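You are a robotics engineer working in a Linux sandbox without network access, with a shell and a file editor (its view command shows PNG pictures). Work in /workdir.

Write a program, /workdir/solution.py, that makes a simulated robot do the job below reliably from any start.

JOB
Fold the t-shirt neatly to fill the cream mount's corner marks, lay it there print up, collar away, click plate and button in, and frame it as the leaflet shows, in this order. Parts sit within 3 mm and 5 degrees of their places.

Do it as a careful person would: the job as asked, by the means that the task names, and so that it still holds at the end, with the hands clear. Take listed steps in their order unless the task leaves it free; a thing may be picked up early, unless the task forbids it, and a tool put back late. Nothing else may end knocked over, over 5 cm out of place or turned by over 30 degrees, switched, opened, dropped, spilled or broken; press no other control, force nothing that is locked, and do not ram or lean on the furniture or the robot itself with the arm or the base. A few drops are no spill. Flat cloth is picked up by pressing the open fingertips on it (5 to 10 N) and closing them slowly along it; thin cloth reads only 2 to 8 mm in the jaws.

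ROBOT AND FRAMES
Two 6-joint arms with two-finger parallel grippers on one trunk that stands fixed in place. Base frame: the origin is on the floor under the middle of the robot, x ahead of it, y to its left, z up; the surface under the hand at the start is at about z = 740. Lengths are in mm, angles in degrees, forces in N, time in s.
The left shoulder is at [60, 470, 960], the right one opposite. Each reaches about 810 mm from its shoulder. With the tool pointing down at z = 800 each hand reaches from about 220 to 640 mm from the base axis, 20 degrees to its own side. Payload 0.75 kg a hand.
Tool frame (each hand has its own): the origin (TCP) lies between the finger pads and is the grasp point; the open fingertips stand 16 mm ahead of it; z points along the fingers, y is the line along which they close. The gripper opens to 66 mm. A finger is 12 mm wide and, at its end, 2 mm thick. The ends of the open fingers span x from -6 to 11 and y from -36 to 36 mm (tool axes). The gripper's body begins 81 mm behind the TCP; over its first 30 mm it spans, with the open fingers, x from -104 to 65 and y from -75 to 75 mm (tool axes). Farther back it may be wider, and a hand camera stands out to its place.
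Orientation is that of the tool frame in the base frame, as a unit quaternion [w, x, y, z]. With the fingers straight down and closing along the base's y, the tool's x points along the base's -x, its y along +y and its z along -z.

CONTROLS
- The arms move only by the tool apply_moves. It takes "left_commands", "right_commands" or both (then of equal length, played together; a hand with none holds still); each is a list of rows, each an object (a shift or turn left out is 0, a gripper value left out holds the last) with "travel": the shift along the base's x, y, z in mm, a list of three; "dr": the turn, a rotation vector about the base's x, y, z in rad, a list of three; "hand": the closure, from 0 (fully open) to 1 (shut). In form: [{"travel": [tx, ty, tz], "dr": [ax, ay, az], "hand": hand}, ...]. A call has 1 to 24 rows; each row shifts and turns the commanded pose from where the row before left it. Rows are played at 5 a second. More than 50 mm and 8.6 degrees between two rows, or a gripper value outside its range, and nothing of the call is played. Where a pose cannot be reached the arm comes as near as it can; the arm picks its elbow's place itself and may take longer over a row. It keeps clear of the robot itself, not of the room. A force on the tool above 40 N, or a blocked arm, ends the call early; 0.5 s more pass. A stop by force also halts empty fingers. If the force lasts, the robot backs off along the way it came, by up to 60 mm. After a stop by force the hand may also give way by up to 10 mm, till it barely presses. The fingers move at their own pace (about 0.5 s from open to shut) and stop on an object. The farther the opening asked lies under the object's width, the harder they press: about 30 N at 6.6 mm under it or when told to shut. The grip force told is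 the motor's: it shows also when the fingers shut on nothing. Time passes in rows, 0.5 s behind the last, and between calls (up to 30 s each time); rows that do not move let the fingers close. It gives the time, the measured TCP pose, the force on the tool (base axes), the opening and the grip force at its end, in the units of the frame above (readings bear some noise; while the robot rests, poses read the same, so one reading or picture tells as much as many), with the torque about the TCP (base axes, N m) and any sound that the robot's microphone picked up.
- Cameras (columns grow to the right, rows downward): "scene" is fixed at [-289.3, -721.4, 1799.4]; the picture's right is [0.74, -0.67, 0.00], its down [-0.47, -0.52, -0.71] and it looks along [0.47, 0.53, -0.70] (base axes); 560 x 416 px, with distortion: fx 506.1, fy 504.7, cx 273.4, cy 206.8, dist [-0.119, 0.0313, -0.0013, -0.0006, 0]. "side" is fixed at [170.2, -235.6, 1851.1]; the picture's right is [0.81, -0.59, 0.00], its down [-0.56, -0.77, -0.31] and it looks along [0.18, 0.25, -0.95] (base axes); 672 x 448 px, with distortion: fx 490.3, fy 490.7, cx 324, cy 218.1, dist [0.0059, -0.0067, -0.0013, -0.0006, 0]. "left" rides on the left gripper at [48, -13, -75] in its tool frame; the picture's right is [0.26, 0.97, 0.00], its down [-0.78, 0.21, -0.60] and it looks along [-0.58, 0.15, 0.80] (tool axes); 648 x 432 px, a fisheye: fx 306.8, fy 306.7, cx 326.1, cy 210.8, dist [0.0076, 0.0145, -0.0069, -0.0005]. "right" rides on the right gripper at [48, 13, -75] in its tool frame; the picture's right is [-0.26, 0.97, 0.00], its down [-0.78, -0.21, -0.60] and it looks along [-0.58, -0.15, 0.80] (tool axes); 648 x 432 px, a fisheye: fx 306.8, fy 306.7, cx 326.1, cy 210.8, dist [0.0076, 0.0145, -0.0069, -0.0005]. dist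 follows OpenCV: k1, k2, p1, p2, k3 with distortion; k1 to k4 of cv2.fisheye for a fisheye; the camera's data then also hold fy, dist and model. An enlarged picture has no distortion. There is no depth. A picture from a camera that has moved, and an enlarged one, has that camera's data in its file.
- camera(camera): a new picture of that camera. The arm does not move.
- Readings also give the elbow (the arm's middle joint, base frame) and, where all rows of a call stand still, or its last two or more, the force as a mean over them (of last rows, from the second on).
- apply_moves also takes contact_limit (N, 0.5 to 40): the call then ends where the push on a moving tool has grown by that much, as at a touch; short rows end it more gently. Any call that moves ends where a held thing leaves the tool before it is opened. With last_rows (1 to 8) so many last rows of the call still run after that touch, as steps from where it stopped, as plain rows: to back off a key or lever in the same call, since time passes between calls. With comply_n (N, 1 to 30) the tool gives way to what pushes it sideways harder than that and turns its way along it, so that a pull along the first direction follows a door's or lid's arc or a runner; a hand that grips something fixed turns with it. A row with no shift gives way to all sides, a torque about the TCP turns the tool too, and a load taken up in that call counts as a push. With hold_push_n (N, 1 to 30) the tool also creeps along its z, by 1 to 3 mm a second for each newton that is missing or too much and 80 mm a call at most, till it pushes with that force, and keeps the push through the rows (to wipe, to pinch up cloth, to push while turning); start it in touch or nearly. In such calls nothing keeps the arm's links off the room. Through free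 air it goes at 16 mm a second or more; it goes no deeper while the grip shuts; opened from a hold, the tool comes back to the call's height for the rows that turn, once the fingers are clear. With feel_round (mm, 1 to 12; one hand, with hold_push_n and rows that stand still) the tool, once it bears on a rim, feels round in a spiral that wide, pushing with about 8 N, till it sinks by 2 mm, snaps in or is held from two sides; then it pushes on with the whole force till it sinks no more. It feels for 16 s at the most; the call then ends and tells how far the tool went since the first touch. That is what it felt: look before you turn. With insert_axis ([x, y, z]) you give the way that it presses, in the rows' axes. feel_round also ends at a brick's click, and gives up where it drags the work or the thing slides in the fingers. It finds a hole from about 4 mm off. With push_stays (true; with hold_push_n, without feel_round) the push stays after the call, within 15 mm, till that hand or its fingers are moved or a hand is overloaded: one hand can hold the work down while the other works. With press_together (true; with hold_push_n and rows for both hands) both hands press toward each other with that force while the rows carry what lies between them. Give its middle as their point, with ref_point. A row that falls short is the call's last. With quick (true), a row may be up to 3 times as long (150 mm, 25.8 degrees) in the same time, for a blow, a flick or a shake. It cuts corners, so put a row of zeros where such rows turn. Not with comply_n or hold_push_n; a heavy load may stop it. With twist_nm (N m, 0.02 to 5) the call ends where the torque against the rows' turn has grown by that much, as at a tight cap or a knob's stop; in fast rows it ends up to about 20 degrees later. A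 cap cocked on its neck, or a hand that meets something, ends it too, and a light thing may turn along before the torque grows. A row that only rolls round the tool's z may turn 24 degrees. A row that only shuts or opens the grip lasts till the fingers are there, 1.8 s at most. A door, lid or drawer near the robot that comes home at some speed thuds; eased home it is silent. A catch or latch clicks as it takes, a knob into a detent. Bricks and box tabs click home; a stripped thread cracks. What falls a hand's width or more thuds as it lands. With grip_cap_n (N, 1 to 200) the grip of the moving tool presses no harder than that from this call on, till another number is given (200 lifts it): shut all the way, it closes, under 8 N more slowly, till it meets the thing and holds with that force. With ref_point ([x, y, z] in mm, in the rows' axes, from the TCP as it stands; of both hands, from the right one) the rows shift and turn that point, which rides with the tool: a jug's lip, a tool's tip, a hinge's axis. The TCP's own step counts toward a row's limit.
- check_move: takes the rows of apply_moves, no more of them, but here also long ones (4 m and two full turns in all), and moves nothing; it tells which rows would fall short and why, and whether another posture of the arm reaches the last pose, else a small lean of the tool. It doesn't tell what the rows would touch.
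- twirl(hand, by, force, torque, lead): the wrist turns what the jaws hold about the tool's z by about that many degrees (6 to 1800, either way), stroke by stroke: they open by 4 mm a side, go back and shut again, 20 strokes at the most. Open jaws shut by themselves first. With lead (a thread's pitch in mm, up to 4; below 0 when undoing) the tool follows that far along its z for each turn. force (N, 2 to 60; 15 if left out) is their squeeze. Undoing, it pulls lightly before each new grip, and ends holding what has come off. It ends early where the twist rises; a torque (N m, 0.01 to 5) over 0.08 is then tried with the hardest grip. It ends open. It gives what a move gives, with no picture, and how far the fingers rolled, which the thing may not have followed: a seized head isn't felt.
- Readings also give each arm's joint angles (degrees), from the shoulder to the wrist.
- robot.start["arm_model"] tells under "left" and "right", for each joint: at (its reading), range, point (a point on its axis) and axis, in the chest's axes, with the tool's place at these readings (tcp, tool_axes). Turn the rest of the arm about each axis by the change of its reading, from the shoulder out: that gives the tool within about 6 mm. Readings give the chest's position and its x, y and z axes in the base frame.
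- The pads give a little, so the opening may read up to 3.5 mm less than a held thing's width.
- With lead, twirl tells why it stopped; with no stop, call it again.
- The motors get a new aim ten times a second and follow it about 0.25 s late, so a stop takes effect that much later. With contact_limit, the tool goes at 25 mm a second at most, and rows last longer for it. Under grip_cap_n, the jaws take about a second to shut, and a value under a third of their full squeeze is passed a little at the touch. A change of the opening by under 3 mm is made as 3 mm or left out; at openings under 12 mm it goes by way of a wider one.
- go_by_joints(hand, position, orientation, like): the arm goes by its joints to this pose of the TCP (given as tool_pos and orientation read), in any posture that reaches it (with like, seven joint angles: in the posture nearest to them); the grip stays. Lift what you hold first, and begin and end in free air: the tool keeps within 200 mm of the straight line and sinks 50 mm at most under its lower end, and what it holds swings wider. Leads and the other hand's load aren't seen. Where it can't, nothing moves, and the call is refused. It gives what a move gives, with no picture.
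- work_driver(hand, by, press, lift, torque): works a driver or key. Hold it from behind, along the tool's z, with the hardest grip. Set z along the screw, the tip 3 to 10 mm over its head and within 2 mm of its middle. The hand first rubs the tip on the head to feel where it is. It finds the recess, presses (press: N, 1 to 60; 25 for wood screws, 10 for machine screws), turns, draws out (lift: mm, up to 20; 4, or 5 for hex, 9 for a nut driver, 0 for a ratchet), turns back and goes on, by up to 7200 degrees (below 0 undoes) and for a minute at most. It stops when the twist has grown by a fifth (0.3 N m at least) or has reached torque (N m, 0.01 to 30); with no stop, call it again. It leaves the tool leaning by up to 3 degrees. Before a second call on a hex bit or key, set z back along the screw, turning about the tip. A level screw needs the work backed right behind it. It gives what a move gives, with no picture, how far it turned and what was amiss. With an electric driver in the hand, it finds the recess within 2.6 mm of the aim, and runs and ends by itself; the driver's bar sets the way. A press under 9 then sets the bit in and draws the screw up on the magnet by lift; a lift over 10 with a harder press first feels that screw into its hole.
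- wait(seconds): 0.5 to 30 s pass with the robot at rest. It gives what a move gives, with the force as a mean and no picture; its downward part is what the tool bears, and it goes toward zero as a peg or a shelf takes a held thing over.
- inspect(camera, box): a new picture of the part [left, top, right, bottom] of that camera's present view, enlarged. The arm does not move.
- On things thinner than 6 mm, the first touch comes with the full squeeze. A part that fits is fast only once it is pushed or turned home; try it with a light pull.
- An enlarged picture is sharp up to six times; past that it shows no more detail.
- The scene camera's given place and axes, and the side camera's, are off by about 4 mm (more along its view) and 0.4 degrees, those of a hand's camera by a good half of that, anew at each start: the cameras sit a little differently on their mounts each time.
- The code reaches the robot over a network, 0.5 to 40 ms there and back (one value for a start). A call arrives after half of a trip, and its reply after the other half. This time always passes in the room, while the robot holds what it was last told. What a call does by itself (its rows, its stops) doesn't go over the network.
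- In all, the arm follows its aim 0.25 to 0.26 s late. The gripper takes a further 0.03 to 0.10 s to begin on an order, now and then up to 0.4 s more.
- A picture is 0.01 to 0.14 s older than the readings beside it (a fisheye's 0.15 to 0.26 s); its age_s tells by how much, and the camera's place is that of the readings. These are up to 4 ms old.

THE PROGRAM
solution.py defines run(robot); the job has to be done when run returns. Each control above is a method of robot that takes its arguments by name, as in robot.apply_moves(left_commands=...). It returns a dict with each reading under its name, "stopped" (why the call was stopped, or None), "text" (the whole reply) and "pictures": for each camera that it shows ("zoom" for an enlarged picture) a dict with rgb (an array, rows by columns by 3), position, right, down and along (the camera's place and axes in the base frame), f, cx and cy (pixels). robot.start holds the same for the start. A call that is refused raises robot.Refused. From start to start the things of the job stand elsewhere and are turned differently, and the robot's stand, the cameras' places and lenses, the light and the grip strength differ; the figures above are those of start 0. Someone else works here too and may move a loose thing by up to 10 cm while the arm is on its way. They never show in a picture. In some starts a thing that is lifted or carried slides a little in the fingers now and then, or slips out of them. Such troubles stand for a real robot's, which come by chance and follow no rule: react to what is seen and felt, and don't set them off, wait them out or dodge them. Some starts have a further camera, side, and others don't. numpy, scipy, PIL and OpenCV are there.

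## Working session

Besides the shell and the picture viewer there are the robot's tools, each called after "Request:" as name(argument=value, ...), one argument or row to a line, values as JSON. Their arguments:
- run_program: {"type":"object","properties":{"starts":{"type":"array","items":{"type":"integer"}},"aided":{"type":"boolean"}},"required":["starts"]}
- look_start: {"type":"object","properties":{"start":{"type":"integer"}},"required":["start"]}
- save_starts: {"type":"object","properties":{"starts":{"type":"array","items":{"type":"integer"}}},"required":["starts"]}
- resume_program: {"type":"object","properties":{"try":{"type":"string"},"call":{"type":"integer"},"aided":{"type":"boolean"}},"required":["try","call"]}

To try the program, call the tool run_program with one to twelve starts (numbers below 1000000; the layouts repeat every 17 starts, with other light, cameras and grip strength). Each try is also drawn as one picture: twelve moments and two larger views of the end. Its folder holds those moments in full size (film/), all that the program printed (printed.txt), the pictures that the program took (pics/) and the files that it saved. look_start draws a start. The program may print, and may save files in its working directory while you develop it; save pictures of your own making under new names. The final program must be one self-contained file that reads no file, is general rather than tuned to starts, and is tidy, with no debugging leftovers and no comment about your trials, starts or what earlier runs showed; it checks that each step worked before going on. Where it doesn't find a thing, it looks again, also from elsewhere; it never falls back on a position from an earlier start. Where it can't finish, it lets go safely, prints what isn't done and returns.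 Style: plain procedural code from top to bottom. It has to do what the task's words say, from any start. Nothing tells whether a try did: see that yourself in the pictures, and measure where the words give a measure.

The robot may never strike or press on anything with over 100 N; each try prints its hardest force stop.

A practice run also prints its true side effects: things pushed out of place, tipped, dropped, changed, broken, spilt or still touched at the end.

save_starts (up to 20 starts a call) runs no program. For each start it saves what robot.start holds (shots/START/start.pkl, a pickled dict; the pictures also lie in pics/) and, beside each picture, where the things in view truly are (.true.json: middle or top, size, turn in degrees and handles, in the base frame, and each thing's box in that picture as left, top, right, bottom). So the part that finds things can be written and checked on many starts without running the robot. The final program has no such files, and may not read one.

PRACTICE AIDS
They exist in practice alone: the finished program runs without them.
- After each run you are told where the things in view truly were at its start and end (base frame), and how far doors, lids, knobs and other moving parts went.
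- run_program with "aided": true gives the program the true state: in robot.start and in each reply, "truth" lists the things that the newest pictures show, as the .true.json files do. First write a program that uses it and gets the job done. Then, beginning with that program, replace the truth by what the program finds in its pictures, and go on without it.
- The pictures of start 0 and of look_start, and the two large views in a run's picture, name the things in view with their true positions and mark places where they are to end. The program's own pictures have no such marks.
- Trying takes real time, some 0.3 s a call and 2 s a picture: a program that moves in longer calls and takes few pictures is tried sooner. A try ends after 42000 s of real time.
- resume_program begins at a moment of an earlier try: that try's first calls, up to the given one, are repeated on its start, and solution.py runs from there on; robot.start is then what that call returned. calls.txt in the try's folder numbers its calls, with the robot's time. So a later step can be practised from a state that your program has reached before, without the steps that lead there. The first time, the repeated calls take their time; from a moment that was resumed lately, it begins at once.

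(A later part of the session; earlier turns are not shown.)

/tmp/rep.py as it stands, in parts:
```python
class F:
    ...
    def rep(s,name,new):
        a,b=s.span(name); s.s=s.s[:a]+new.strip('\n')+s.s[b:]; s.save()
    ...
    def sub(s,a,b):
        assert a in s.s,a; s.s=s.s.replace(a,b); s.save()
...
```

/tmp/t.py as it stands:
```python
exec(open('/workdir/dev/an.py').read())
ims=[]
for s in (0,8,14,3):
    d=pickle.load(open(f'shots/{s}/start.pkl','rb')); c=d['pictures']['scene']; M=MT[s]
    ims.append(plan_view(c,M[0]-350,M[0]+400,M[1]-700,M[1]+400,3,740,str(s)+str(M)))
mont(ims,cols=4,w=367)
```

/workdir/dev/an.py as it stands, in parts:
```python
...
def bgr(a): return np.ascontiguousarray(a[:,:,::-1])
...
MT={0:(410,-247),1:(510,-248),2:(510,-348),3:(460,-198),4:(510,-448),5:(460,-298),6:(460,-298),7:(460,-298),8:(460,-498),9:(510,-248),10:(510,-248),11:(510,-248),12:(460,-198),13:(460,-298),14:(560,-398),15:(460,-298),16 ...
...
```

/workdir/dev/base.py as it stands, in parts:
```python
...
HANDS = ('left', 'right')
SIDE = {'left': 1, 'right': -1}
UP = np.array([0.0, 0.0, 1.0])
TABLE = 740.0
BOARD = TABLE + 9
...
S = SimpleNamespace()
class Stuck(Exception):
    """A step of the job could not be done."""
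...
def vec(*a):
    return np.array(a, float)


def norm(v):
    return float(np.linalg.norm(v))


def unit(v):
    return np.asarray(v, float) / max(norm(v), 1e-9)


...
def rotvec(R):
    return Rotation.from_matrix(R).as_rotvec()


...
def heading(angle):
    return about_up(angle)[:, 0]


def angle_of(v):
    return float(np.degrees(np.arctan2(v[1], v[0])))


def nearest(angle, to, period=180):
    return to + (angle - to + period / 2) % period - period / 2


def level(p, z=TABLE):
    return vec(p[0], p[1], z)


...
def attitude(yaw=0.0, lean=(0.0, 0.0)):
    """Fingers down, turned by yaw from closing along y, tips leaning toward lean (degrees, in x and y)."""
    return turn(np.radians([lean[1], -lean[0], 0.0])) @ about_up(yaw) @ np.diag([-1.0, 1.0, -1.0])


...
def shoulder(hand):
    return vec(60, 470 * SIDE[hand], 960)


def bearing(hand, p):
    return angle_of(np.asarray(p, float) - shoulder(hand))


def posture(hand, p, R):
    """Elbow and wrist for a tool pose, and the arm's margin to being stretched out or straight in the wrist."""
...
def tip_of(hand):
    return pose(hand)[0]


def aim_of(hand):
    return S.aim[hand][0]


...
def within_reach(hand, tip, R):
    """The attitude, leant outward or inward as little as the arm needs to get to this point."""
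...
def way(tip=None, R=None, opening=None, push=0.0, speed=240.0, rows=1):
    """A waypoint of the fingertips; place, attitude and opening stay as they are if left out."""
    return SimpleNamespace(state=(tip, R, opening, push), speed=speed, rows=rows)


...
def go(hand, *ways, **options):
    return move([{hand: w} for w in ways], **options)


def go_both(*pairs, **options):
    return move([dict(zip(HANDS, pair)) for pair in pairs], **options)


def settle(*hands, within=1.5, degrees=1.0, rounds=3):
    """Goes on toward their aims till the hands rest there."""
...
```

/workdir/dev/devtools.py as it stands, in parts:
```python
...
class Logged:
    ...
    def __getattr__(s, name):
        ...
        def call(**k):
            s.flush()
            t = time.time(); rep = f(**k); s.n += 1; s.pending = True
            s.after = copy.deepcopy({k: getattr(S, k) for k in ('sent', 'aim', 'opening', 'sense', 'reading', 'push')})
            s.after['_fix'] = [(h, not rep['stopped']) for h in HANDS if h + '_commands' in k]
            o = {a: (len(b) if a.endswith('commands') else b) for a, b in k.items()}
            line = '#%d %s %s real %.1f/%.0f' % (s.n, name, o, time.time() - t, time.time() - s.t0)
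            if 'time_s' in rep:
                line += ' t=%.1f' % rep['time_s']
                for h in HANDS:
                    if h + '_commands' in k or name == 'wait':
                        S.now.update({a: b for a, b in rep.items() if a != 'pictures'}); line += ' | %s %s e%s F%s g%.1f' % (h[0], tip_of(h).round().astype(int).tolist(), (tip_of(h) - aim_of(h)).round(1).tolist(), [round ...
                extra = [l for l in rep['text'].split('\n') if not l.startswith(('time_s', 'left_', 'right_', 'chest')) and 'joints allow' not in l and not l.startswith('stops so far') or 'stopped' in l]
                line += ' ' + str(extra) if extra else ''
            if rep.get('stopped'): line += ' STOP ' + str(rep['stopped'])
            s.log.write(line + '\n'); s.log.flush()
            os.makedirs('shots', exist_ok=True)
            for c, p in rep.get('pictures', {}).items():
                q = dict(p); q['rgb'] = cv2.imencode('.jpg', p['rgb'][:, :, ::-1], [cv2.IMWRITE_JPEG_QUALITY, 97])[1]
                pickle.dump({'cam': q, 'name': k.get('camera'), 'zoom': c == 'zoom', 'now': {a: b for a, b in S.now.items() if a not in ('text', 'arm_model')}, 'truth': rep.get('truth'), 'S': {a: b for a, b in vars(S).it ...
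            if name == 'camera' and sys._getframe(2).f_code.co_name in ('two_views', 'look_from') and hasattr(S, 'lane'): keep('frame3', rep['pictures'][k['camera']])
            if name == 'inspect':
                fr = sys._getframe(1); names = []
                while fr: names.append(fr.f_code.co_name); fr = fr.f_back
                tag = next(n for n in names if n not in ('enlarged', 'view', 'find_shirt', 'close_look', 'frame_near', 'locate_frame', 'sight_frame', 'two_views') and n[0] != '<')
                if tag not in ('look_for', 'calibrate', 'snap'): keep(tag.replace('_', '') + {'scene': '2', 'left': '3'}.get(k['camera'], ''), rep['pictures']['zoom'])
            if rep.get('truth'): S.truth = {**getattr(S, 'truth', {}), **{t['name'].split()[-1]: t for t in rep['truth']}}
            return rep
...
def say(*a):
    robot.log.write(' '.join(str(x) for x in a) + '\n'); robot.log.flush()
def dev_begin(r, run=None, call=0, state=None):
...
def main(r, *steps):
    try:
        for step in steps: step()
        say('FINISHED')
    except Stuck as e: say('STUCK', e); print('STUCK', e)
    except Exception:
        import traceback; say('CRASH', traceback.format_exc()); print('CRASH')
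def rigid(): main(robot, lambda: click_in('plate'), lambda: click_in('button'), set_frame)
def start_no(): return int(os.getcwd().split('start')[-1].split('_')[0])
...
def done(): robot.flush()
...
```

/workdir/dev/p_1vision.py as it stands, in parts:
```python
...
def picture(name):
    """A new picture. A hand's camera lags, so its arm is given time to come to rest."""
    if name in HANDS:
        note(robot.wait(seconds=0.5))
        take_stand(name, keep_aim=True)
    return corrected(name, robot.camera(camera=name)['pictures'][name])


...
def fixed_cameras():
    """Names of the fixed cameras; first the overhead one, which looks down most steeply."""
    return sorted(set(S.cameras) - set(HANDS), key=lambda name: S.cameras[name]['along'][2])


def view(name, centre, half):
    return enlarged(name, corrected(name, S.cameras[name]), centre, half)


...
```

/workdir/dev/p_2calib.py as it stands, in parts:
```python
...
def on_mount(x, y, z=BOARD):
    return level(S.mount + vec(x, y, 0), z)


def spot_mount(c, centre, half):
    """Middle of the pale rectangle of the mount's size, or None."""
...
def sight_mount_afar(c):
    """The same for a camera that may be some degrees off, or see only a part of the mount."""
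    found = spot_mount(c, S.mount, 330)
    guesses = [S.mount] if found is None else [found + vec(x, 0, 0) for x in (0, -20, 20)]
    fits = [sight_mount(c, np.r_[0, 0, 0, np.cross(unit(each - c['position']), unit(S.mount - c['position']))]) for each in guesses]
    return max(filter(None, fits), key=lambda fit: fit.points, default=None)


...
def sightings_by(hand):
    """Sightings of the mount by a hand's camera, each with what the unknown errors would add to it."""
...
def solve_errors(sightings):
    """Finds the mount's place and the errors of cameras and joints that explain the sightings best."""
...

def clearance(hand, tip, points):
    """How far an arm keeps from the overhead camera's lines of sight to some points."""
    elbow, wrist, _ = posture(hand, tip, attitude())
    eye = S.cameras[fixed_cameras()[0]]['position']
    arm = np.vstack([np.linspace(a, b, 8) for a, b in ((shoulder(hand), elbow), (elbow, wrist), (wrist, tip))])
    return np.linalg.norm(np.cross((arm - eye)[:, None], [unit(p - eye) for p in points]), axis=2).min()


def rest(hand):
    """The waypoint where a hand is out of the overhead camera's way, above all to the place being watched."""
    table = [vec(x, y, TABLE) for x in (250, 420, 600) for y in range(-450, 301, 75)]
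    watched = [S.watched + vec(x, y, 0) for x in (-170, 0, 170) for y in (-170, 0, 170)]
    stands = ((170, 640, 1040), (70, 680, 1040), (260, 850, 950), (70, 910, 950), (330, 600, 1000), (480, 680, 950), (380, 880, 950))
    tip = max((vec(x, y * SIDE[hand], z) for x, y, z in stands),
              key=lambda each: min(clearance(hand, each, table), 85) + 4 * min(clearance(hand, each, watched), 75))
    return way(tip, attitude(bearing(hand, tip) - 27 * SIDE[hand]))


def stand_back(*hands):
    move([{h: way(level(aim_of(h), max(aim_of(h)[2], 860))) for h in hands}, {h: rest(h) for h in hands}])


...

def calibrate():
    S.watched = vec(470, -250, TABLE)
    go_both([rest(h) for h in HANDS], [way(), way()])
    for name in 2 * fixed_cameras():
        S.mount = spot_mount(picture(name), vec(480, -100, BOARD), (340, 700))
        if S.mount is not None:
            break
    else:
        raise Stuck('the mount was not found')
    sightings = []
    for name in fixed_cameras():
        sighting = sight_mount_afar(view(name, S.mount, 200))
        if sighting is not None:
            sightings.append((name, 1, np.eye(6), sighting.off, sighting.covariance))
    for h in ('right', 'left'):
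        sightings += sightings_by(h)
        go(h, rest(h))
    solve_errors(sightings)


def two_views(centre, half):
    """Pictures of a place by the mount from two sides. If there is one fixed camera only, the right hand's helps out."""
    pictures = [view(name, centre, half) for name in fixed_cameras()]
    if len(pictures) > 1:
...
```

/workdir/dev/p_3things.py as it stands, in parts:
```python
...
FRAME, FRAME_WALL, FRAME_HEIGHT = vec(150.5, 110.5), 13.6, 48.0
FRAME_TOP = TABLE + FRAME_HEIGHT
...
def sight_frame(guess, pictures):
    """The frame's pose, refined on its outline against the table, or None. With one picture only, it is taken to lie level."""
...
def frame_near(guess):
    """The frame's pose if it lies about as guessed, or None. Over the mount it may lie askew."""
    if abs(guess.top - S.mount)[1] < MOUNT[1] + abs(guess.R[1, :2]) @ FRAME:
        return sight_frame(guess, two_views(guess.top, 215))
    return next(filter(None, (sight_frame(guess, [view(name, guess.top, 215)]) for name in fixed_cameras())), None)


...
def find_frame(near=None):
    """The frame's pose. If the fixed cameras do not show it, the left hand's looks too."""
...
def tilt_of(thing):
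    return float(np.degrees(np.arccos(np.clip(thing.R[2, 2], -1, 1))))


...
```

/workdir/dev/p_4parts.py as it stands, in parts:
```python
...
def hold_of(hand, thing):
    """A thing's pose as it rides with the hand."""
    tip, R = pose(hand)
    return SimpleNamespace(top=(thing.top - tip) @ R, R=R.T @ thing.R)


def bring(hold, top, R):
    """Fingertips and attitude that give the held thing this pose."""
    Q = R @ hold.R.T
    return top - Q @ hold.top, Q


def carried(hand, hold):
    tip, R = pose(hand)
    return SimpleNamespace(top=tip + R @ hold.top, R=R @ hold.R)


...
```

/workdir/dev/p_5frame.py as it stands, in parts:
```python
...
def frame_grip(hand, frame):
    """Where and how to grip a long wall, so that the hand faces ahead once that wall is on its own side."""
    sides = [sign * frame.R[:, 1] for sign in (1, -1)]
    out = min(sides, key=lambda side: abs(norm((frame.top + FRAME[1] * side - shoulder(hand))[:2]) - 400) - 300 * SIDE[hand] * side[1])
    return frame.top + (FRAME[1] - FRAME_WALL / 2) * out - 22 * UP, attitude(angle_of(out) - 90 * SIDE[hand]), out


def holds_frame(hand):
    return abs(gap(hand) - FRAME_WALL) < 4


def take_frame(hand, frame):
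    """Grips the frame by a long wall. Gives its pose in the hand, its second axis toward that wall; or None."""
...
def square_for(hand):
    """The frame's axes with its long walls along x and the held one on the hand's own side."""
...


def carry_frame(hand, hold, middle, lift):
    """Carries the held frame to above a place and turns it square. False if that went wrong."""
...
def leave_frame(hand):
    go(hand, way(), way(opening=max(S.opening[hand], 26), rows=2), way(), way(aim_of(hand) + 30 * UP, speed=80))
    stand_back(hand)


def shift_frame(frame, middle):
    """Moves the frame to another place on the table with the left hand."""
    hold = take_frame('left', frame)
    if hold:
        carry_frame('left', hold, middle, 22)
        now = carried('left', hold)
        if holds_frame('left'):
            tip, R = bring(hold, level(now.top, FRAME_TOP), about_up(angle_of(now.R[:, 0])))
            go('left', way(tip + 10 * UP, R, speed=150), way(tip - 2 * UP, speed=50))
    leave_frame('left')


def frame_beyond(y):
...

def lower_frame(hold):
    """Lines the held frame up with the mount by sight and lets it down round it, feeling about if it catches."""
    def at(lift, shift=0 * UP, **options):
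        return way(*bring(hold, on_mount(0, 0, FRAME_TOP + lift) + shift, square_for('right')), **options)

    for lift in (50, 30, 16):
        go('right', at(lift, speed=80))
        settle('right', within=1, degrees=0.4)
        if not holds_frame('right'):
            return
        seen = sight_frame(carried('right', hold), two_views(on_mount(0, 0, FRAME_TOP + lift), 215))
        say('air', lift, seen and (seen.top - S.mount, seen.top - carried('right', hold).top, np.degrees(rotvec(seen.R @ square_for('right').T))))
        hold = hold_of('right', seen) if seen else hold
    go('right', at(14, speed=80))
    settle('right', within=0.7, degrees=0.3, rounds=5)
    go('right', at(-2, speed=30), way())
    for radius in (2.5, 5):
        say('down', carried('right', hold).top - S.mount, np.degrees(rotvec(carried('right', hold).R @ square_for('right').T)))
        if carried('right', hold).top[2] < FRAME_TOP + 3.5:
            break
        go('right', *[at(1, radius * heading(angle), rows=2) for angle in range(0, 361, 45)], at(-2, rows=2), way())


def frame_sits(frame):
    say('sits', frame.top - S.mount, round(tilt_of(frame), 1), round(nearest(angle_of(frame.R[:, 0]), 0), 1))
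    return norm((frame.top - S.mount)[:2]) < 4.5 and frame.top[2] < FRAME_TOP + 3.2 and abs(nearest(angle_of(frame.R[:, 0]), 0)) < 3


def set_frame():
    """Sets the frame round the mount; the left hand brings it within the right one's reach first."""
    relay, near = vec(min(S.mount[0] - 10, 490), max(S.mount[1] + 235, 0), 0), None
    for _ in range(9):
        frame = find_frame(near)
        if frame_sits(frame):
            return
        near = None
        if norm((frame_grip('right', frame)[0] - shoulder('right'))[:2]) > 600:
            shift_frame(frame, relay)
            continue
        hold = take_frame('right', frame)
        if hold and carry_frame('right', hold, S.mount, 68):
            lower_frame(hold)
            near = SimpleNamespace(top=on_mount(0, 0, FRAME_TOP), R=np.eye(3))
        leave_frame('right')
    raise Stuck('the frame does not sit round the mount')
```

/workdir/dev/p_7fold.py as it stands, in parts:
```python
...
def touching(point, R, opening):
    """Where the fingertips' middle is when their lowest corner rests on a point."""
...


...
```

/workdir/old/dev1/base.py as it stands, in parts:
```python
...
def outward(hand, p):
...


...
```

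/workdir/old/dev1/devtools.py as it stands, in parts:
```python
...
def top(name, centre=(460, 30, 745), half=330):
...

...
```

```bash
cd /workdir; cat dev/an.py; cat > /tmp/a.py <<'E'
import glob,pickle,numpy as np,os
np.set_printoptions(precision=1,suppress=True,linewidth=200)
for d in sorted(glob.glob('runs/05[89]_*')+glob.glob('runs/06[0-9]_*')+glob.glob('runs/072_*')):
    fs=sorted(glob.glob(d+'/shots/*.pkl'),key=lambda f:int(os.path.basename(f)[:-4]))
    if len(fs)<30: continue
    s=pickle.load(open(fs[-1],'rb'))['S']
    print(os.path.basename(d),s['mount'][:2],{n:(s['cameras'][n]['position'].round().astype(int).tolist(), 'UNCAL' if not s['lens_error'][n].any() else '') for n in s['cameras'] if n in('scene','side')})
E
python3 /tmp/a.py
```

```text
import sys, pickle, glob, os, json, numpy as np, cv2
sys.path[:0]=['/workdir/dev','/workdir/tools']
np.set_printoptions(precision=1, suppress=True, linewidth=200)
from mont import mont
for f in ['/workdir/dev/base.py']+sorted(glob.glob('/workdir/dev/p_*.py')): exec(compile(open(f).read(),f,'exec'))
def shot(run,n):
    d=pickle.load(open(f'/workdir/runs/{run}/shots/{n}.pkl','rb'))
    c=d['cam']; c['rgb']=np.ascontiguousarray(cv2.imdecode(c['rgb'],1)[:,:,::-1]); c['_now']=d['now']; c['_name']=d['name']; c['_zoom']=d['zoom']; c['_truth']=d['truth']
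    if 'S' in d:
        vars(S).update(d['S']); S.now=d['now']
        if 'tint' not in d['S']: S.tint=tints(run)
        if run.startswith('030'): recal(run)
        c=corrected(d['name'],c)
    return c
def ortho_(c,x0,x1,y0,y1,z,res=1.0):
    X,Y=np.meshgrid(np.arange(x1,x0,-res),np.arange(y1,y0,-res),indexing='ij')
    uv=project(c,np.stack([X,Y,X*0+z],-1)).astype(np.float32)
    return cv2.remap(c['rgb'],uv[...,0],uv[...,1],cv2.INTER_LINEAR)
def bgr(a): return np.ascontiguousarray(a[:,:,::-1])
def truth_of(s):
    th={}
    for f in glob.glob(f'/workdir/shots/{s%17}/pics/*.true.json'):
        for t in json.load(open(f))['things']: th[t['name'].split()[-1]]=t
    return th
def say(*a): print(*a)
def edges(shirt): return [[round(side_edge(shirt, s, side)) for s in (15, 100, 180, 255, 310)] for side in (1, -1)]
def grid(im,x1,y1,res,step=50,col=(255,0,0)):
    im=im.copy()
    for x in range(int(x1//step)*step,int(x1-im.shape[0]*res),-step):
        r=int((x1-x)/res); cv2.line(im,(0,r),(8,r),col,1); cv2.putText(im,str(x),(9,r+4),0,.35,col,1)
    for y in range(int(y1//step)*step,int(y1-im.shape[1]*res),-step):
        c=int((y1-y)/res); cv2.line(im,(c,im.shape[0]-8),(c,im.shape[0]),col,1); cv2.putText(im,str(y),(c-10,im.shape[0]-11),0,.35,col,1)
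    return im
def named(run,pat):
    return [int(os.path.basename(f).split('_')[1]) for f in sorted(glob.glob(f'/workdir/runs/{run}/v_*{pat}*.png'))]
def runs_of(n): return [os.path.basename(d) for d in sorted(glob.glob('/workdir/runs/%03d_*'%n),key=lambda d:int(d.split('start')[1]))]

def recal(run):
    s,S.mount=pickle.load(open(f'/workdir/runs/{run}/sight.pkl','rb')); S.arm_error={h:np.zeros(9) for h in HANDS}; S.lens_error={}; S.sent={}; S.aim={}; S.push={}; S.reading={}; S.sense={h:np.zeros(6) for h in HANDS}
    solve_errors([(n,int(p is not None),np.c_[E,np.eye(len(x),3)*(p is not None)] if n in HANDS else E,x-(0 if len(x)==6 else vec(0,0,1.2)),C) for n,p,E,x,C in s])
def named_shot(run,pat): return shot(run,named(run,pat)[0])
def named(run,pat):
    return [int(os.path.basename(f).split('_')[1].split('.')[0]) for f in sorted(glob.glob(f'/workdir/runs/{run}/v_*_{pat}.png'))]
def plan_view(c,x0,x1,y0,y1,res,z=745,label=''):
    im=cv2.resize(bgr(ortho_(c,x0,x1,y0,y1,z,res/2)),None,fx=.5,fy=.5,interpolation=cv2.INTER_AREA)
    im=grid(im,x1,y1,res,200 if res>2.5 else 100 if res>1 else 50); cv2.putText(im,label,(40,14),0,.45,(0,0,255),1,cv2.LINE_AA); return im
def angles(hand, p, R):
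    e, w, spare = posture(hand, p, R); az = bearing(hand, w); o = heading(az)
    up = np.degrees(np.arctan2((e - shoulder(hand)) @ o, (e - shoulder(hand))[2])); fore = np.arctan2((w - e) @ o, (w - e)[2])
    roll, pitch, spin = Rotation.from_matrix((about_up(az) @ turn([0, fore, 0])).T @ R).as_euler('ZYZ', degrees=True)
    return vec(az, up - ELBOW_SET, np.degrees(fore) - up + ELBOW_SET, roll, pitch, spin)
COL=[(200,0,0),(0,0,220),(0,150,0),(200,0,200),(0,160,200),(200,160,0),(0,0,0),(120,120,120),(90,0,120),(0,90,255),(120,60,0),(0,200,120)]
def scatter(x,y,c,xr=None,yr=None,title='',w=260,h=220):
    xr=xr or (min(x),max(x)+1e-9); yr=yr or (min(y),max(y)+1e-9); im=np.full((h,w,3),255,np.uint8)
    X=lambda v:int(5+(v-xr[0])/(xr[1]-xr[0])*(w-10)); Y=lambda v:int(h-5-(v-yr[0])/(yr[1]-yr[0])*(h-10))
    for v in np.arange(np.ceil(yr[0]),yr[1]+.01,max(1,round((yr[1]-yr[0])/6))): cv2.line(im,(0,Y(v)),(w,Y(v)),(220,220,220)); cv2.putText(im,'%g'%v,(0,Y(v)),0,.3,(0,0,0))
    cv2.line(im,(X(0),0),(X(0),h),(220,220,220))
    for a,b,k in zip(x,y,c): cv2.circle(im,(X(a),Y(b)),1,COL[int(k)%12],-1)
    cv2.putText(im,'%s x %.0f..%.0f'%(title,*xr),(25,12),0,.4,(0,0,0)); cv2.rectangle(im,(0,0),(w-1,h-1),(0,0,0)); return im

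_T={}
def start_cam(run,name):
    f=f'/workdir/runs/{run}/pics/000_{name}.png'; c=json.load(open(f[:-4]+'.json')); c={k:(np.array(v) if isinstance(v,list) else v) for k,v in c.items()}; c['rgb']=bgr(cv2.imread(f)); return c
def tints(run):
    if run not in _T: _T[run]={n:tint_of(start_cam(run,n)) for n in ('side','scene','left','right')}
    return _T[run]
MT={0:(410,-247),1:(510,-248),2:(510,-348),3:(460,-198),4:(510,-448),5:(460,-298),6:(460,-298),7:(460,-298),8:(460,-498),9:(510,-248),10:(510,-248),11:(510,-248),12:(460,-198),13:(460,-298),14:(560,-398),15:(460,-298),16:(510,-248)}
def named(run,pat):
    return sorted(int(os.path.basename(f).split('_')[1].split('.')[0]) for p in (pat,pat+'2') for f in glob.glob(f'/workdir/runs/{run}/v_*_{p}.png'))
058_start357 [ 409.9 -246.5] {'scene': ([188, -771, 1427], ''), 'side': ([660, -160, 1839], '')}
058_start358 [ 512.4 -247. ] {'scene': ([104, -335, 1682], ''), 'side': ([831, 228, 2167], '')}
058_start361 [ 511.4 -445.4] {'scene': ([294, -983, 1859], ''), 'side': ([45, -154, 2113], '')}
058_start362 [ 464.1 -301. ] {'scene': ([692, 507, 1698], ''), 'side': ([-305, 1030, 2126], '')}
058_start363 [ 460.9 -295.1] {'scene': ([568, -625, 1611], ''), 'side': ([58, 956, 1085], '')}
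058_start364 [ 459.9 -299.1] {'scene': ([-466, -806, 2143], ''), 'side': ([194, 299, 1808], '')}
058_start365 [ 461.1 -496. ] {'scene': ([715, -801, 1562], ''), 'side': ([179, 4, 1840], '')}
058_start366 [ 511. -244.] {'scene': ([200, 786, 1470], ''), 'side': ([238, -128, 1836], '')}
058_start368 [ 508.9 -246.6] {'scene': ([275, 851, 1444], ''), 'side': ([250, 44, 1834], '')}
058_start369 [ 460.4 -194.8] {'scene': ([655, -455, 1660], ''), 'side': ([121, 1008, 1775], '')}
058_start371 [ 560.7 -399.5] {'scene': ([313, -861, 1958], ''), 'side': ([315, -113, 1874], '')}
058_start373 [ 511.4 -245.9] {'scene': ([-95, 760, 2022], ''), 'side': ([713, 276, 1931], '')}
060_start374 [ 408.9 -245.4] {'scene': ([742, 804, 1453], ''), 'side': ([186, -20, 1898], '')}
060_start375 [ 512.9 -248.7] {'scene': ([568, -648, 1538], '')}
060_start376 [ 509.9 -349.3] {'scene': ([-210, 793, 2320], ''), 'side': ([-96, -69, 2163], '')}
060_start377 [ 458.5 -197.8] {'scene': ([-294, -556, 1796], ''), 'side': ([192, 108, 1855], '')}
060_start378 [ 512.  -445.8] {'scene': ([828, 327, 1616], '')}
060_start379 [ 464.5 -301. ] {'scene': ([-110, 647, 1968], ''), 'side': ([-40, -55, 2160], '')}
060_start380 [ 461.1 -298.5] {'scene': ([807, 376, 1721], ''), 'side': ([-160, -124, 2142], '')}
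060_start381 [ 460.8 -297.9] {'scene': ([758, 614, 1558], '')}
060_start382 [ 462.6 -499.4] {'scene': ([802, 900, 2201], ''), 'side': ([189, -120, 1856], '')}
060_start384 [ 505.9 -246.2] {'scene': ([116, -488, 1618], '')}
060_start385 [ 512.3 -248. ] {'scene': ([228, -606, 1490], ''), 'side': ([312, 166, 1848], '')}
065_start386 [ 463.2 -197.5] {'scene': ([714, -536, 1570], ''), 'side': ([6, -159, 2109], '')}
065_start387 [ 458.7 -297.8] {'scene': ([148, -1067, 1574], ''), 'side': ([226, 191, 1806], '')}
065_start388 [ 559.2 -399.3] {'scene': ([-131, 595, 1662], ''), 'side': ([662, 215, 1987], '')}
065_start389 [ 457.  -298.7] {'scene': ([295, -759, 1478], ''), 'side': ([131, -73, 1851], '')}
065_start390 [ 511.6 -249.2] {'scene': ([298, -733, 1421], ''), 'side': ([549, -13, 1865], '')}
065_start391 [ 411.5 -245.2] {'scene': ([-292, 937, 1712], ''), 'side': ([-40, 361, 2172], '')}
065_start392 [ 511.4 -248.1] {'scene': ([168, -488, 1613], ''), 'side': ([640, -1, 1858], '')}
065_start393 [ 509.7 -348.3] {'scene': ([17, -807, 1398], 'UNCAL'), 'side': ([175, -41, 1879], '')}
065_start394 [ 458.8 -199.4] {'scene': ([-42, 1028, 2286], ''), 'side': ([769, 178, 1812], '')}
065_start395 [ 511.6 -446.3] {'scene': ([77, -1164, 1566], ''), 'side': ([238, -179, 1807], '')}
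065_start396 [ 463.2 -302.6] {'scene': ([49, 805, 1378], 'UNCAL'), 'side': ([128, -72, 1843], '')}
065_start397 [ 459.8 -298.7] {'scene': ([-171, -1174, 2042], ''), 'side': ([43, -164, 1833], '')}
069_start403 [ 461.  -197.1] {'scene': ([165, 829, 1437], ''), 'side': ([646, 4, 1842], '')}
069_start404 [ 459.2 -297.7] {'scene': ([22, 618, 1963], ''), 'side': ([172, -98, 1812], '')}
069_start405 [ 560.  -400.1] {'scene': ([161, -1482, 1838], '')}
069_start406 [ 458.2 -298.6] {'scene': ([327, -632, 1626], ''), 'side': ([-28, 158, 2166], '')}
069_start407 [ 511.7 -247. ] {'scene': ([345, -621, 1577], ''), 'side': ([712, -54, 1838], '')}
069_start408 [ 413.2 -249.9] {'scene': ([693, -711, 1434], '')}
069_start409 [ 510.4 -247.9] {'scene': ([294, 799, 1483], ''), 'side': ([112, -10, 2158], '')}
069_start411 [ 458.5 -196.3] {'scene': ([536, -606, 1550], '')}
069_start412 [ 508.6 -446.5] {'scene': ([-272, 511, 1539], ''), 'side': ([689, -101, 1975], '')}
069_start413 [ 463.5 -298.1] {'scene': ([785, -497, 1615], ''), 'side': ([122, 59, 1847], '')}
072_start500 [ 458.7 -299.8] {'scene': ([202, -780, 1409], ''), 'side': ([250, -231, 1832], '')}
072_start501 [ 461.3 -498.5] {'scene': ([28, -896, 1404], '')}
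072_start502 [ 509.6 -248.7] {'scene': ([-355, 900, 2162], ''), 'side': ([259, 371, 1798], '')}
072_start503 [ 509.8 -247.6] {'scene': ([323, 849, 1453], ''), 'side': ([292, 261, 1843], '')}
072_start504 [ 513.9 -248. ] {'scene': ([234, -619, 1476], '')}
072_start505 [ 462.2 -198.4] {'scene': ([-30, -183, 1682], ''), 'side': ([630, 147, 1848], '')}
072_start506 [ 461.2 -295.9] {'scene': ([697, 647, 1498], ''), 'side': ([250, -103, 1828], '')}
072_start507 [ 559.7 -400. ] {'scene': ([-169, 542, 1665], '')}
072_start508 [ 456.1 -297.6] {'scene': ([330, -610, 1646], ''), 'side': ([31, 32, 2191], '')}
072_start509 [ 510.1 -246.9] {'scene': ([15, 849, 1813], ''), 'side': ([701, -79, 2196], '')}
072_start510 [ 410.2 -247.3] {'scene': ([-44, 820, 1959], '')}
072_start511 [ 511.9 -246.8] {'scene': ([101, 1077, 1626], ''), 'side': ([679, 70, 1854], '')}
```

Request:
save_starts(
  starts=[515,517,524,527,528],
)

```text
shots/515: start.pkl, pics/000_scene.true.json, pics/000_right.true.json, pics/000_left.true.json, pics/000_side.true.json
shots/517: start.pkl, pics/000_scene.true.json, pics/000_right.true.json, pics/000_left.true.json, pics/000_side.true.json
shots/524: start.pkl, pics/000_scene.true.json, pics/000_right.true.json, pics/000_left.true.json, pics/000_side.true.json
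shots/527: start.pkl, pics/000_scene.true.json, pics/000_right.true.json, pics/000_left.true.json, pics/000_side.true.json
shots/528: start.pkl, pics/000_scene.true.json, pics/000_right.true.json, pics/000_left.true.json, pics/000_side.true.json
```

```bash
cd /workdir; cat > /tmp/a.py <<'E'
exec(open('/workdir/dev/an.py').read())
ims=[]
for s in (517,527,524,528,515):
    st=pickle.load(open(f'/workdir/shots/{s}/start.pkl','rb'))
    print(s,s%17,MT[s%17],{n:np.round(c['position']) for n,c in st['pictures'].items() if n in('scene','side')})
    if s in (517,527):
        for n in ('scene','side'): ims.append(cv2.resize(bgr(st['pictures'][n]['rgb']),(600,420)))
cv2.imwrite('/tmp/m.png',np.vstack([np.hstack(ims[:2]),np.hstack(ims[2:])]))
E
python3 /tmp/a.py
```

```text
517 7 (460, -298) {'scene': array([ 157., -505., 1685.]), 'side': array([ -62., -131., 2135.])}
527 0 (410, -247) {'scene': array([  90.,  863., 1447.]), 'side': array([ 142.,  200., 1884.])}
524 14 (560, -398) {'scene': array([ 449., -680., 1668.]), 'side': array([  90., -351., 2148.])}
528 1 (510, -248) {'scene': array([ 266.,  847., 1399.]), 'side': array([ 248.,   32., 1835.])}
515 5 (460, -298) {'scene': array([ 740.,  620., 1590.]), 'side': array([ 138., -177., 1828.])}
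```

View /tmp/m.png

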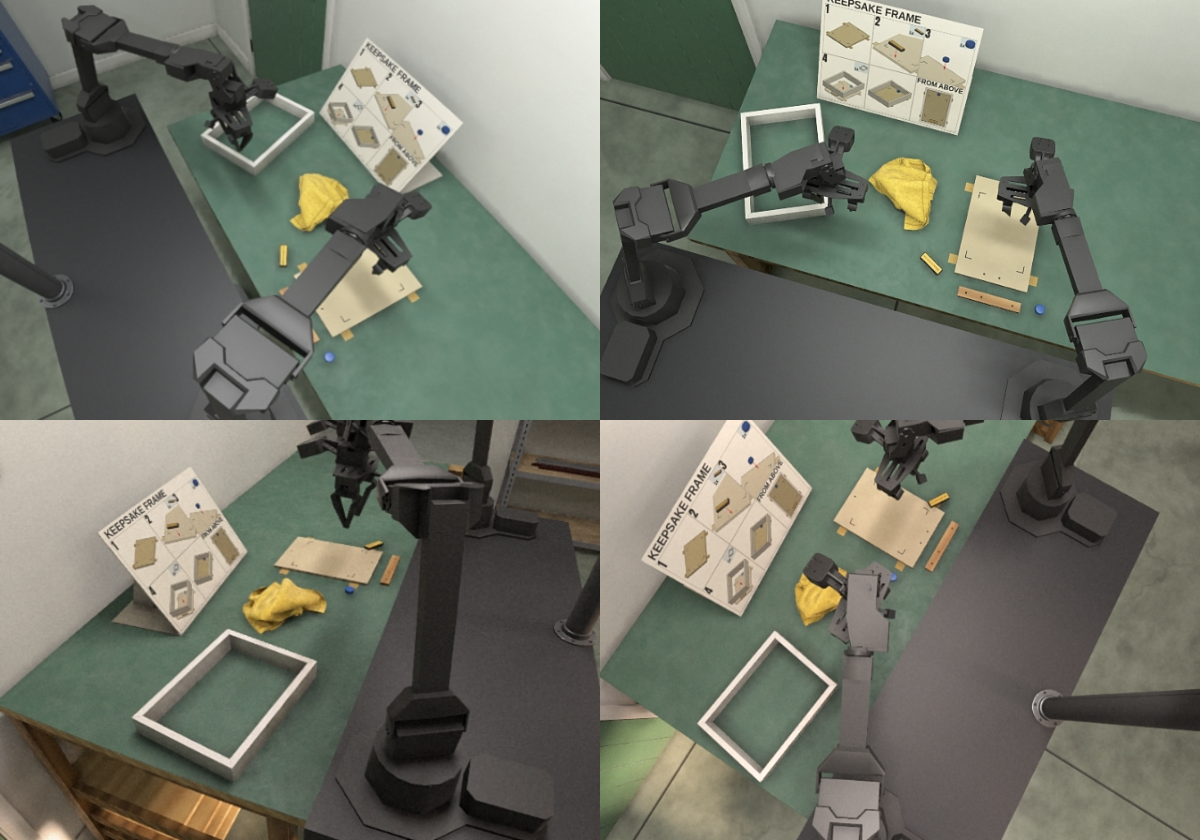

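```bash
cd /workdir; cat > /tmp/a.py <<'E'
exec(open('/workdir/dev/an.py').read())
cfg=[]
for d in sorted(glob.glob('runs/0[4-7]*')):
    fs=sorted(glob.glob(d+'/shots/*.pkl'),key=lambda f:int(os.path.basename(f)[:-4]))
    if len(fs)<10: continue
    s=pickle.load(open(fs[-1],'rb')).get('S')
    if s and 'side' in s['cameras'] and 'mount' in s: cfg.append((os.path.basename(d),s['mount'],s['cameras']))
for s in (517,527,524,528,515):
    st=pickle.load(open(f'/workdir/shots/{s}/start.pkl','rb')); cfg.append((str(s),vec(*MT[s%17],749),{n:{k:(np.array(v) if isinstance(v,list) else v) for k,v in c.items() if k!='rgb'} for n,c in st['pictures'].items()}))
pickle.dump(cfg,open('/tmp/cfg.pkl','wb')); print(len(cfg))
def clr(hand,tip,points,name):
    elbow, wrist, _ = posture(hand, tip, attitude())
    eye = S.cameras[name]['position']
    arm = np.vstack([np.linspace(a, b, 8) for a, b in ((shoulder(hand), elbow), (elbow, wrist), (wrist, tip))])
    return np.linalg.norm(np.cross((arm - eye)[:, None], [unit(p - eye) for p in points]), axis=2).min()
stands = ((170, 640, 1040), (70, 680, 1040), (260, 850, 950), (70, 910, 950), (330, 600, 1000), (480, 680, 950), (380, 880, 950))
table = [vec(x, y, TABLE) for x in (250, 420, 600) for y in range(-450, 301, 75)]
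res=[]
for name,M,cams in cfg:
    S.cameras=cams; a,b=fixed_cameras(); W=[M+vec(x,y,0) for x in (-170,0,170) for y in (-130,0,130)]
    row=[]
    for h in HANDS:
        T=np.array([[clr(h,vec(x,y*SIDE[h],z),p,n) for p,n in ((table,a),(W,a),(W,b))] for x,y,z in stands])
        c=np.minimum(T,(85,75,75))
        i0=np.argmax(c@(1,4,0)); i1=np.argmax(c@(1,4,1)); i2=np.argmax(c@(1,4,3))
        row.append([T[i0],T[i1],T[i2]])
    row=np.array(row).min(0); res.append(row)
    if row[0,2]<45 and (len(name)<4 or name>'064'): print(name,cams[b]['position'].round(),row.round().ravel())
res=np.array(res)
for k in range(3): print(k,[( (res[:,k,j]<30).mean().round(2),(res[:,k,j]<50).mean().round(2)) for j in range(3)])
E
python3 /tmp/a.py
```

```text
125
065_start387 [  148. -1067.  1574.] [228. 263.  44. 228. 263. 137. 228. 263. 137.]
065_start391 [-292.  937. 1712.] [152. 238.  17. 200. 238. 135. 200. 238. 135.]
065_start393 [  17. -807. 1398.] [200. 260.  10. 200. 260.  39. 200. 260.  39.]
065_start396 [  49.  805. 1378.] [191. 228.   5. 191. 228.  89. 191. 228.  89.]
065_start397 [ -171. -1174.  2042.] [163. 187.  11. 167. 203.  54. 167. 203.  54.]
527 [  90.  863. 1447.] [215. 245.  12. 215. 245.  77. 215. 245.  77.]
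0 [(np.float64(0.0), np.float64(0.0)), (np.float64(0.0), np.float64(0.0)), (np.float64(0.17), np.float64(0.25))]
1 [(np.float64(0.0), np.float64(0.0)), (np.float64(0.0), np.float64(0.0)), (np.float64(0.02), np.float64(0.04))]
2 [(np.float64(0.0), np.float64(0.0)), (np.float64(0.0), np.float64(0.0)), (np.float64(0.02), np.float64(0.04))]
```

```bash
cd /workdir; cp -r dev old/dev14pre; cat > /tmp/e.py <<'E'
exec(open('/workdir/tools/rep.py').read())
f=F('p_2calib.py')
f.rep('clearance','''def clearance(hand, tip, points, name):
    """How far an arm keeps from a fixed camera's lines of sight to some points."""
    elbow, wrist, _ = posture(hand, tip, attitude())
    eye = S.cameras[name]['position']
    arm = np.vstack([np.linspace(a, b, 8) for a, b in ((shoulder(hand), elbow), (elbow, wrist), (wrist, tip))])
    return np.linalg.norm(np.cross((arm - eye)[:, None], [unit(p - eye) for p in points]), axis=2).min()
''')
f.rep('rest','''def rest(hand):
    """The waypoint where a hand is out of the cameras' way, above all the overhead one's to the place being watched."""
    table = [vec(x, y, TABLE) for x in (250, 420, 600) for y in range(-450, 301, 75)]
    watched = [S.watched + vec(x, y, 0) for x in (-170, 0, 170) for y in (-170, 0, 170)]
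    needs = ((4, watched, fixed_cameras()[0]), (1, table, fixed_cameras()[0]), (0.8, watched, fixed_cameras()[-1]))
    stands = ((170, 640, 1040), (70, 680, 1040), (260, 850, 950), (70, 910, 950), (330, 600, 1000), (480, 680, 950), (380, 880, 950))
    tip = max((vec(x, y * SIDE[hand], z) for x, y, z in stands),
              key=lambda each: sum(worth * min(clearance(hand, each, points, name), 80) for worth, points, name in needs))
    return way(tip, attitude(bearing(hand, tip) - 27 * SIDE[hand]))
''')
f.rep('calibrate','''def calibrate():
    """Finds the mount and, by it, the errors of cameras and arms. A second fixed camera that cannot see it is not used."""
    S.watched = vec(470, -250, TABLE)
    go_both([rest(h) for h in HANDS], [way(), way()])
    for name in 2 * fixed_cameras():
        S.mount = spot_mount(picture(name), vec(480, -100, BOARD), (340, 700))
        if S.mount is not None:
            break
    else:
        raise Stuck('the mount was not found')
    S.watched, sightings = S.mount, []
    for h in ('right', 'left'):
        sightings += sightings_by(h)
        go(h, rest(h))
    for name in fixed_cameras():
        sighting = sight_mount_afar(view(name, S.mount, 200))
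        if sighting is not None:
            sightings.append((name, 1, np.eye(6), sighting.off, sighting.covariance))
        elif name != fixed_cameras()[0]:
            say('DROPPED', name)
            del S.cameras[name]
    solve_errors(sightings)
''')
f=F('p_5frame.py')
f.rep('lower_frame','''def lower_frame(hold):
    """Lines the held frame up with the mount by sight and lets it down round it, feeling about if it catches. False if it slips."""
    def at(lift, shift=0 * UP, **options):
        return way(*bring(hold, on_mount(0, 0, FRAME_TOP + lift) + shift, square_for('right')), **options)

    for lift in (50, 30, 16):
        go('right', at(lift, speed=80))
        settle('right', within=1, degrees=0.4)
        if not holds_frame('right'):
            return False
        seen = sight_frame(carried('right', hold), two_views(on_mount(0, 0, FRAME_TOP + lift), 215))
        say('air', lift, seen and (seen.top - S.mount, seen.top - carried('right', hold).top, np.degrees(rotvec(seen.R @ square_for('right').T))))
        hold = hold_of('right', seen) if seen else hold
    go('right', at(14, speed=80))
    settle('right', within=0.7, degrees=0.3, rounds=5)
    go('right', at(-2, speed=30), way())
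    for radius in (2.5, 5):
        say('down', carried('right', hold).top - S.mount, np.degrees(rotvec(carried('right', hold).R @ square_for('right').T)))
        if carried('right', hold).top[2] < FRAME_TOP + 3.5:
            break
        go('right', *[at(1, radius * heading(angle), rows=2) for angle in range(0, 361, 45)], at(-2, rows=2), way())
    return holds_frame('right')
''')
f.rep('frame_sits','''def feel_wall(outward, draw=0):
    """How much too high the frame's wall on one side stands, by touch. The fingertips then draw it outward by so much."""
    point = on_mount(*(outward[:2] * (FRAME - FRAME_WALL / 2)), FRAME_TOP)
    R = within_reach('right', point - 12 * UP, attitude(bearing('right', point)))
    tip = touching(point, R, 0)
    go('right', way(tip + 30 * UP, R, 0), way(tip + 14 * UP))
    settle('right', within=2, rounds=2)
    go('right', way(tip - 2 * UP, speed=40), way(push=3, rows=2), way(push=3))
    height = tip_of('right')[2] - tip[2]
    if draw:
        go('right', way(push=7), way(aim_of('right') + draw * outward, push=7, speed=20), way(push=7, rows=2))
    go('right', way(level(aim_of('right'), tip[2] + 30)))
    return height


def frame_sits():
    """Whether all four walls of the frame stand on the table. One that rests on the mount's edge is drawn off it."""
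    ways = [heading(angle) for angle in (270, 0, 90, 180)]
    for attempt in range(4):
        heights = vec(*map(feel_wall, ways))
        say('walls', heights)
        if np.ptp(heights) < 5 and abs(heights.mean()) < 4:
            return True
        if attempt == 3 or heights.min() < -4:
            return False
        feel_wall(ways[heights.argmax()], 9)
''')
f.rep('set_frame','''def set_frame():
    """Sets the frame round the mount; the left hand brings it within the right one's reach first."""
    relay, near = vec(min(S.mount[0] - 10, 490), max(S.mount[1] + 235, 0), 0), None
    for _ in range(7):
        frame, near = find_frame(near), None
        if norm((frame_grip('right', frame)[0] - shoulder('right'))[:2]) > 600:
            shift_frame(frame, relay)
            continue
        hold = take_frame('right', frame)
        lowered = hold and carry_frame('right', hold, S.mount, 68) and lower_frame(hold)
        leave_frame('right')
        sits = lowered and frame_sits()
        stand_back('right')
        say('sits', sits, lowered and seen_frame())
        if sits:
            return
        if lowered:
            near = SimpleNamespace(top=on_mount(0, 0, FRAME_TOP), R=np.eye(3))
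    raise Stuck('the frame does not sit round the mount')
''')
f.sub('''way(aim_of(hand) + 30 * UP, speed=80))
    stand_back(hand)
''','''way(aim_of(hand) + 50 * UP, speed=100))
''')
f.sub('''    leave_frame('left')
''','''    leave_frame('left')
    stand_back('left')
''')
E
cat tools/rep.py; python3 /tmp/e.py; cat >> dev/devtools.py <<'E'
def seen_frame():
    frame = frame_near(SimpleNamespace(top=on_mount(0, 0, FRAME_TOP), R=np.eye(3)))
    return frame and (frame.top - S.mount, round(tilt_of(frame), 1), round(nearest(angle_of(frame.R[:, 0]), 0), 1))
E
tools/t /tmp/t.py; grep -n "lens_error\|S.tint" dev/p_*.py | head
```

```text
class F:
    def __init__(s,p): s.p='/workdir/dev/'+p; s.s=open(s.p).read()
    def span(s,name):
        a=s.s.index('\ndef %s('%name)+1; b=s.s.find('\n\n\n',a); return a,(len(s.s)-1 if b<0 else b)
    def rep(s,name,new):
        a,b=s.span(name); s.s=s.s[:a]+new.strip('\n')+s.s[b:]; s.save()
    def cut(s,name):
        a,b=s.span(name); s.s=s.s[:a-3]+s.s[b:]; s.save()
    def sub(s,a,b):
        assert a in s.s,a; s.s=s.s.replace(a,b); s.save()
    def save(s): open(s.p,'w').write(s.s)
2022 lines; longest 145
dev/p_1vision.py:46:    x = S.lens_error[name]
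dev/p_1vision.py:51:        c = {**c, 'rgb': np.where(c['rgb'] < 254, np.minimum(c['rgb'] * S.tint[name] + 0.5, 255), 255).astype(np.uint8)}
dev/p_2calib.py:149:        S.lens_error[name] = errors[columns[name]][:6]
```

View /workdir/runs/073_start524/film.png

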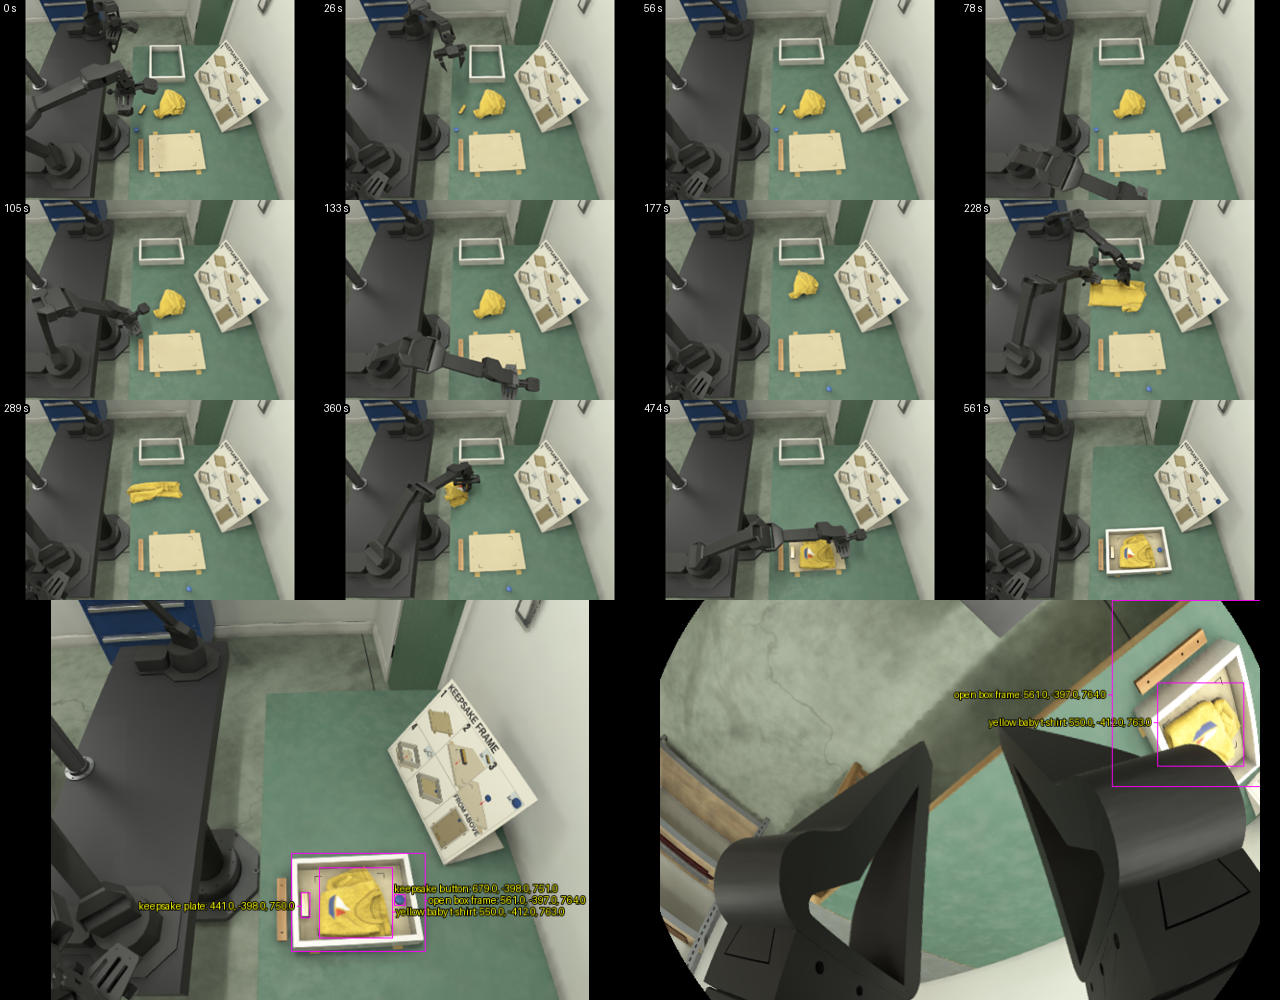

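View /workdir/runs/073_start528/film.png

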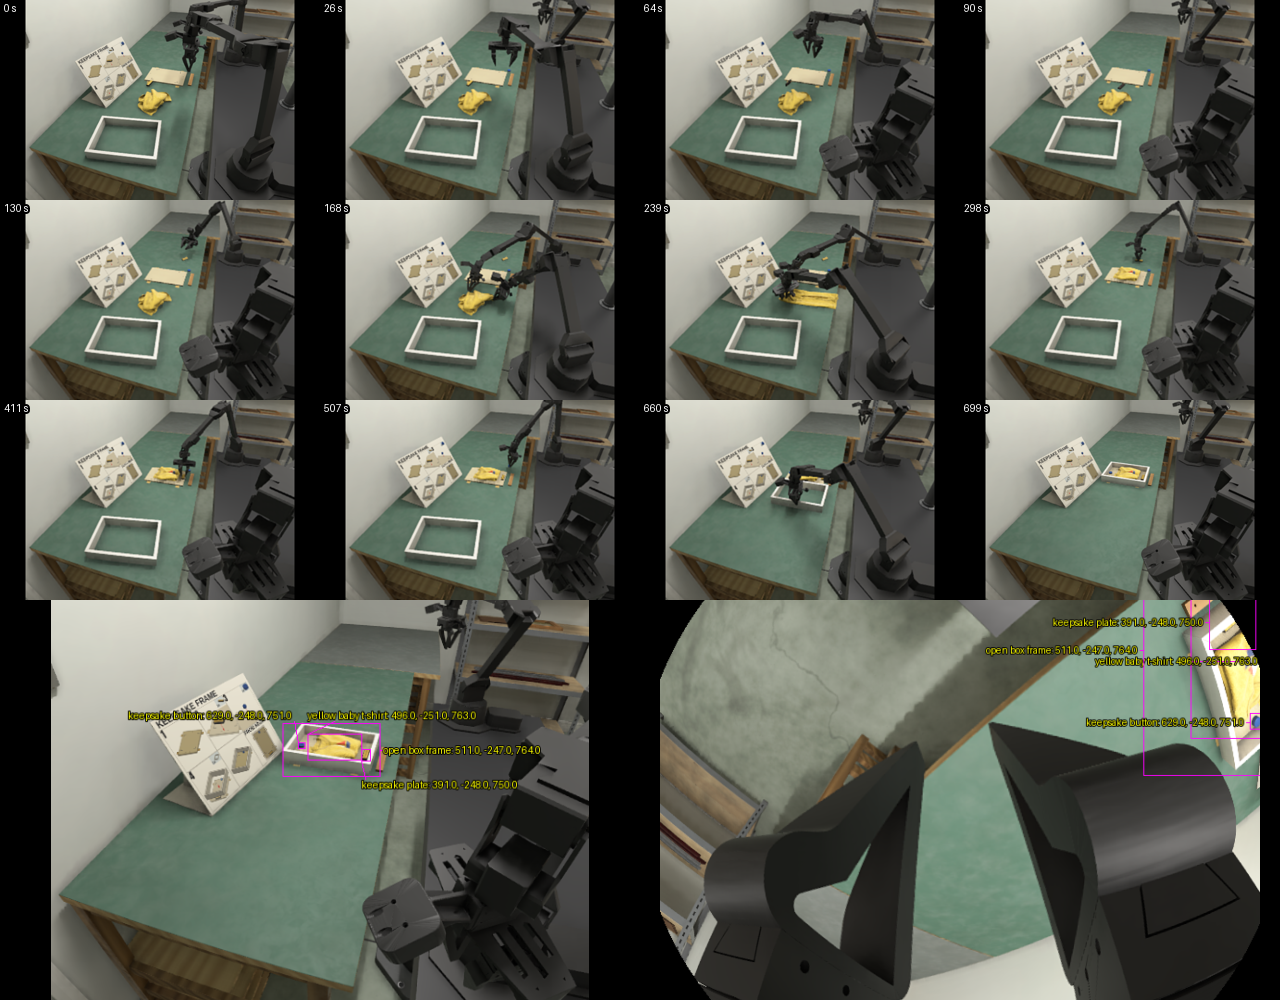

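```bash
cd /workdir; cat > dev/full_seat.txt <<'E'
job = run
def misseat():
    if not getattr(S, 'shirt_laid', False): return
    frame = frame_near(SimpleNamespace(top=on_mount(0, 0, FRAME_TOP), R=np.eye(3)))
    if not frame or norm((frame.top - S.mount)[:2]) > 10: return
    hold = take_frame('right', frame)
    if hold:
        shift = 5.5 * heading(45 * (start_no() % 8))
        go('right', *[way(*bring(hold, on_mount(0, 0, FRAME_TOP + lift) + s * shift, square_for('right')), speed=50) for lift, s in ((18, 0), (18, 1), (18, 1), (7, 1), (7, 1))])
    leave_frame('right'); stand_back('right')
    say('MISSEAT', shift, seen_frame())
    say('sits', frame_sits()); stand_back('right'); say('MISSEAT after', seen_frame())
def run(r):
    global begin
    dev_begin(r); begin=lambda g: None
    main(r,lambda: job(robot), misseat); done()
E
tools/b < dev/full_seat.txt
```

```text
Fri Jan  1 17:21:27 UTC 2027
```

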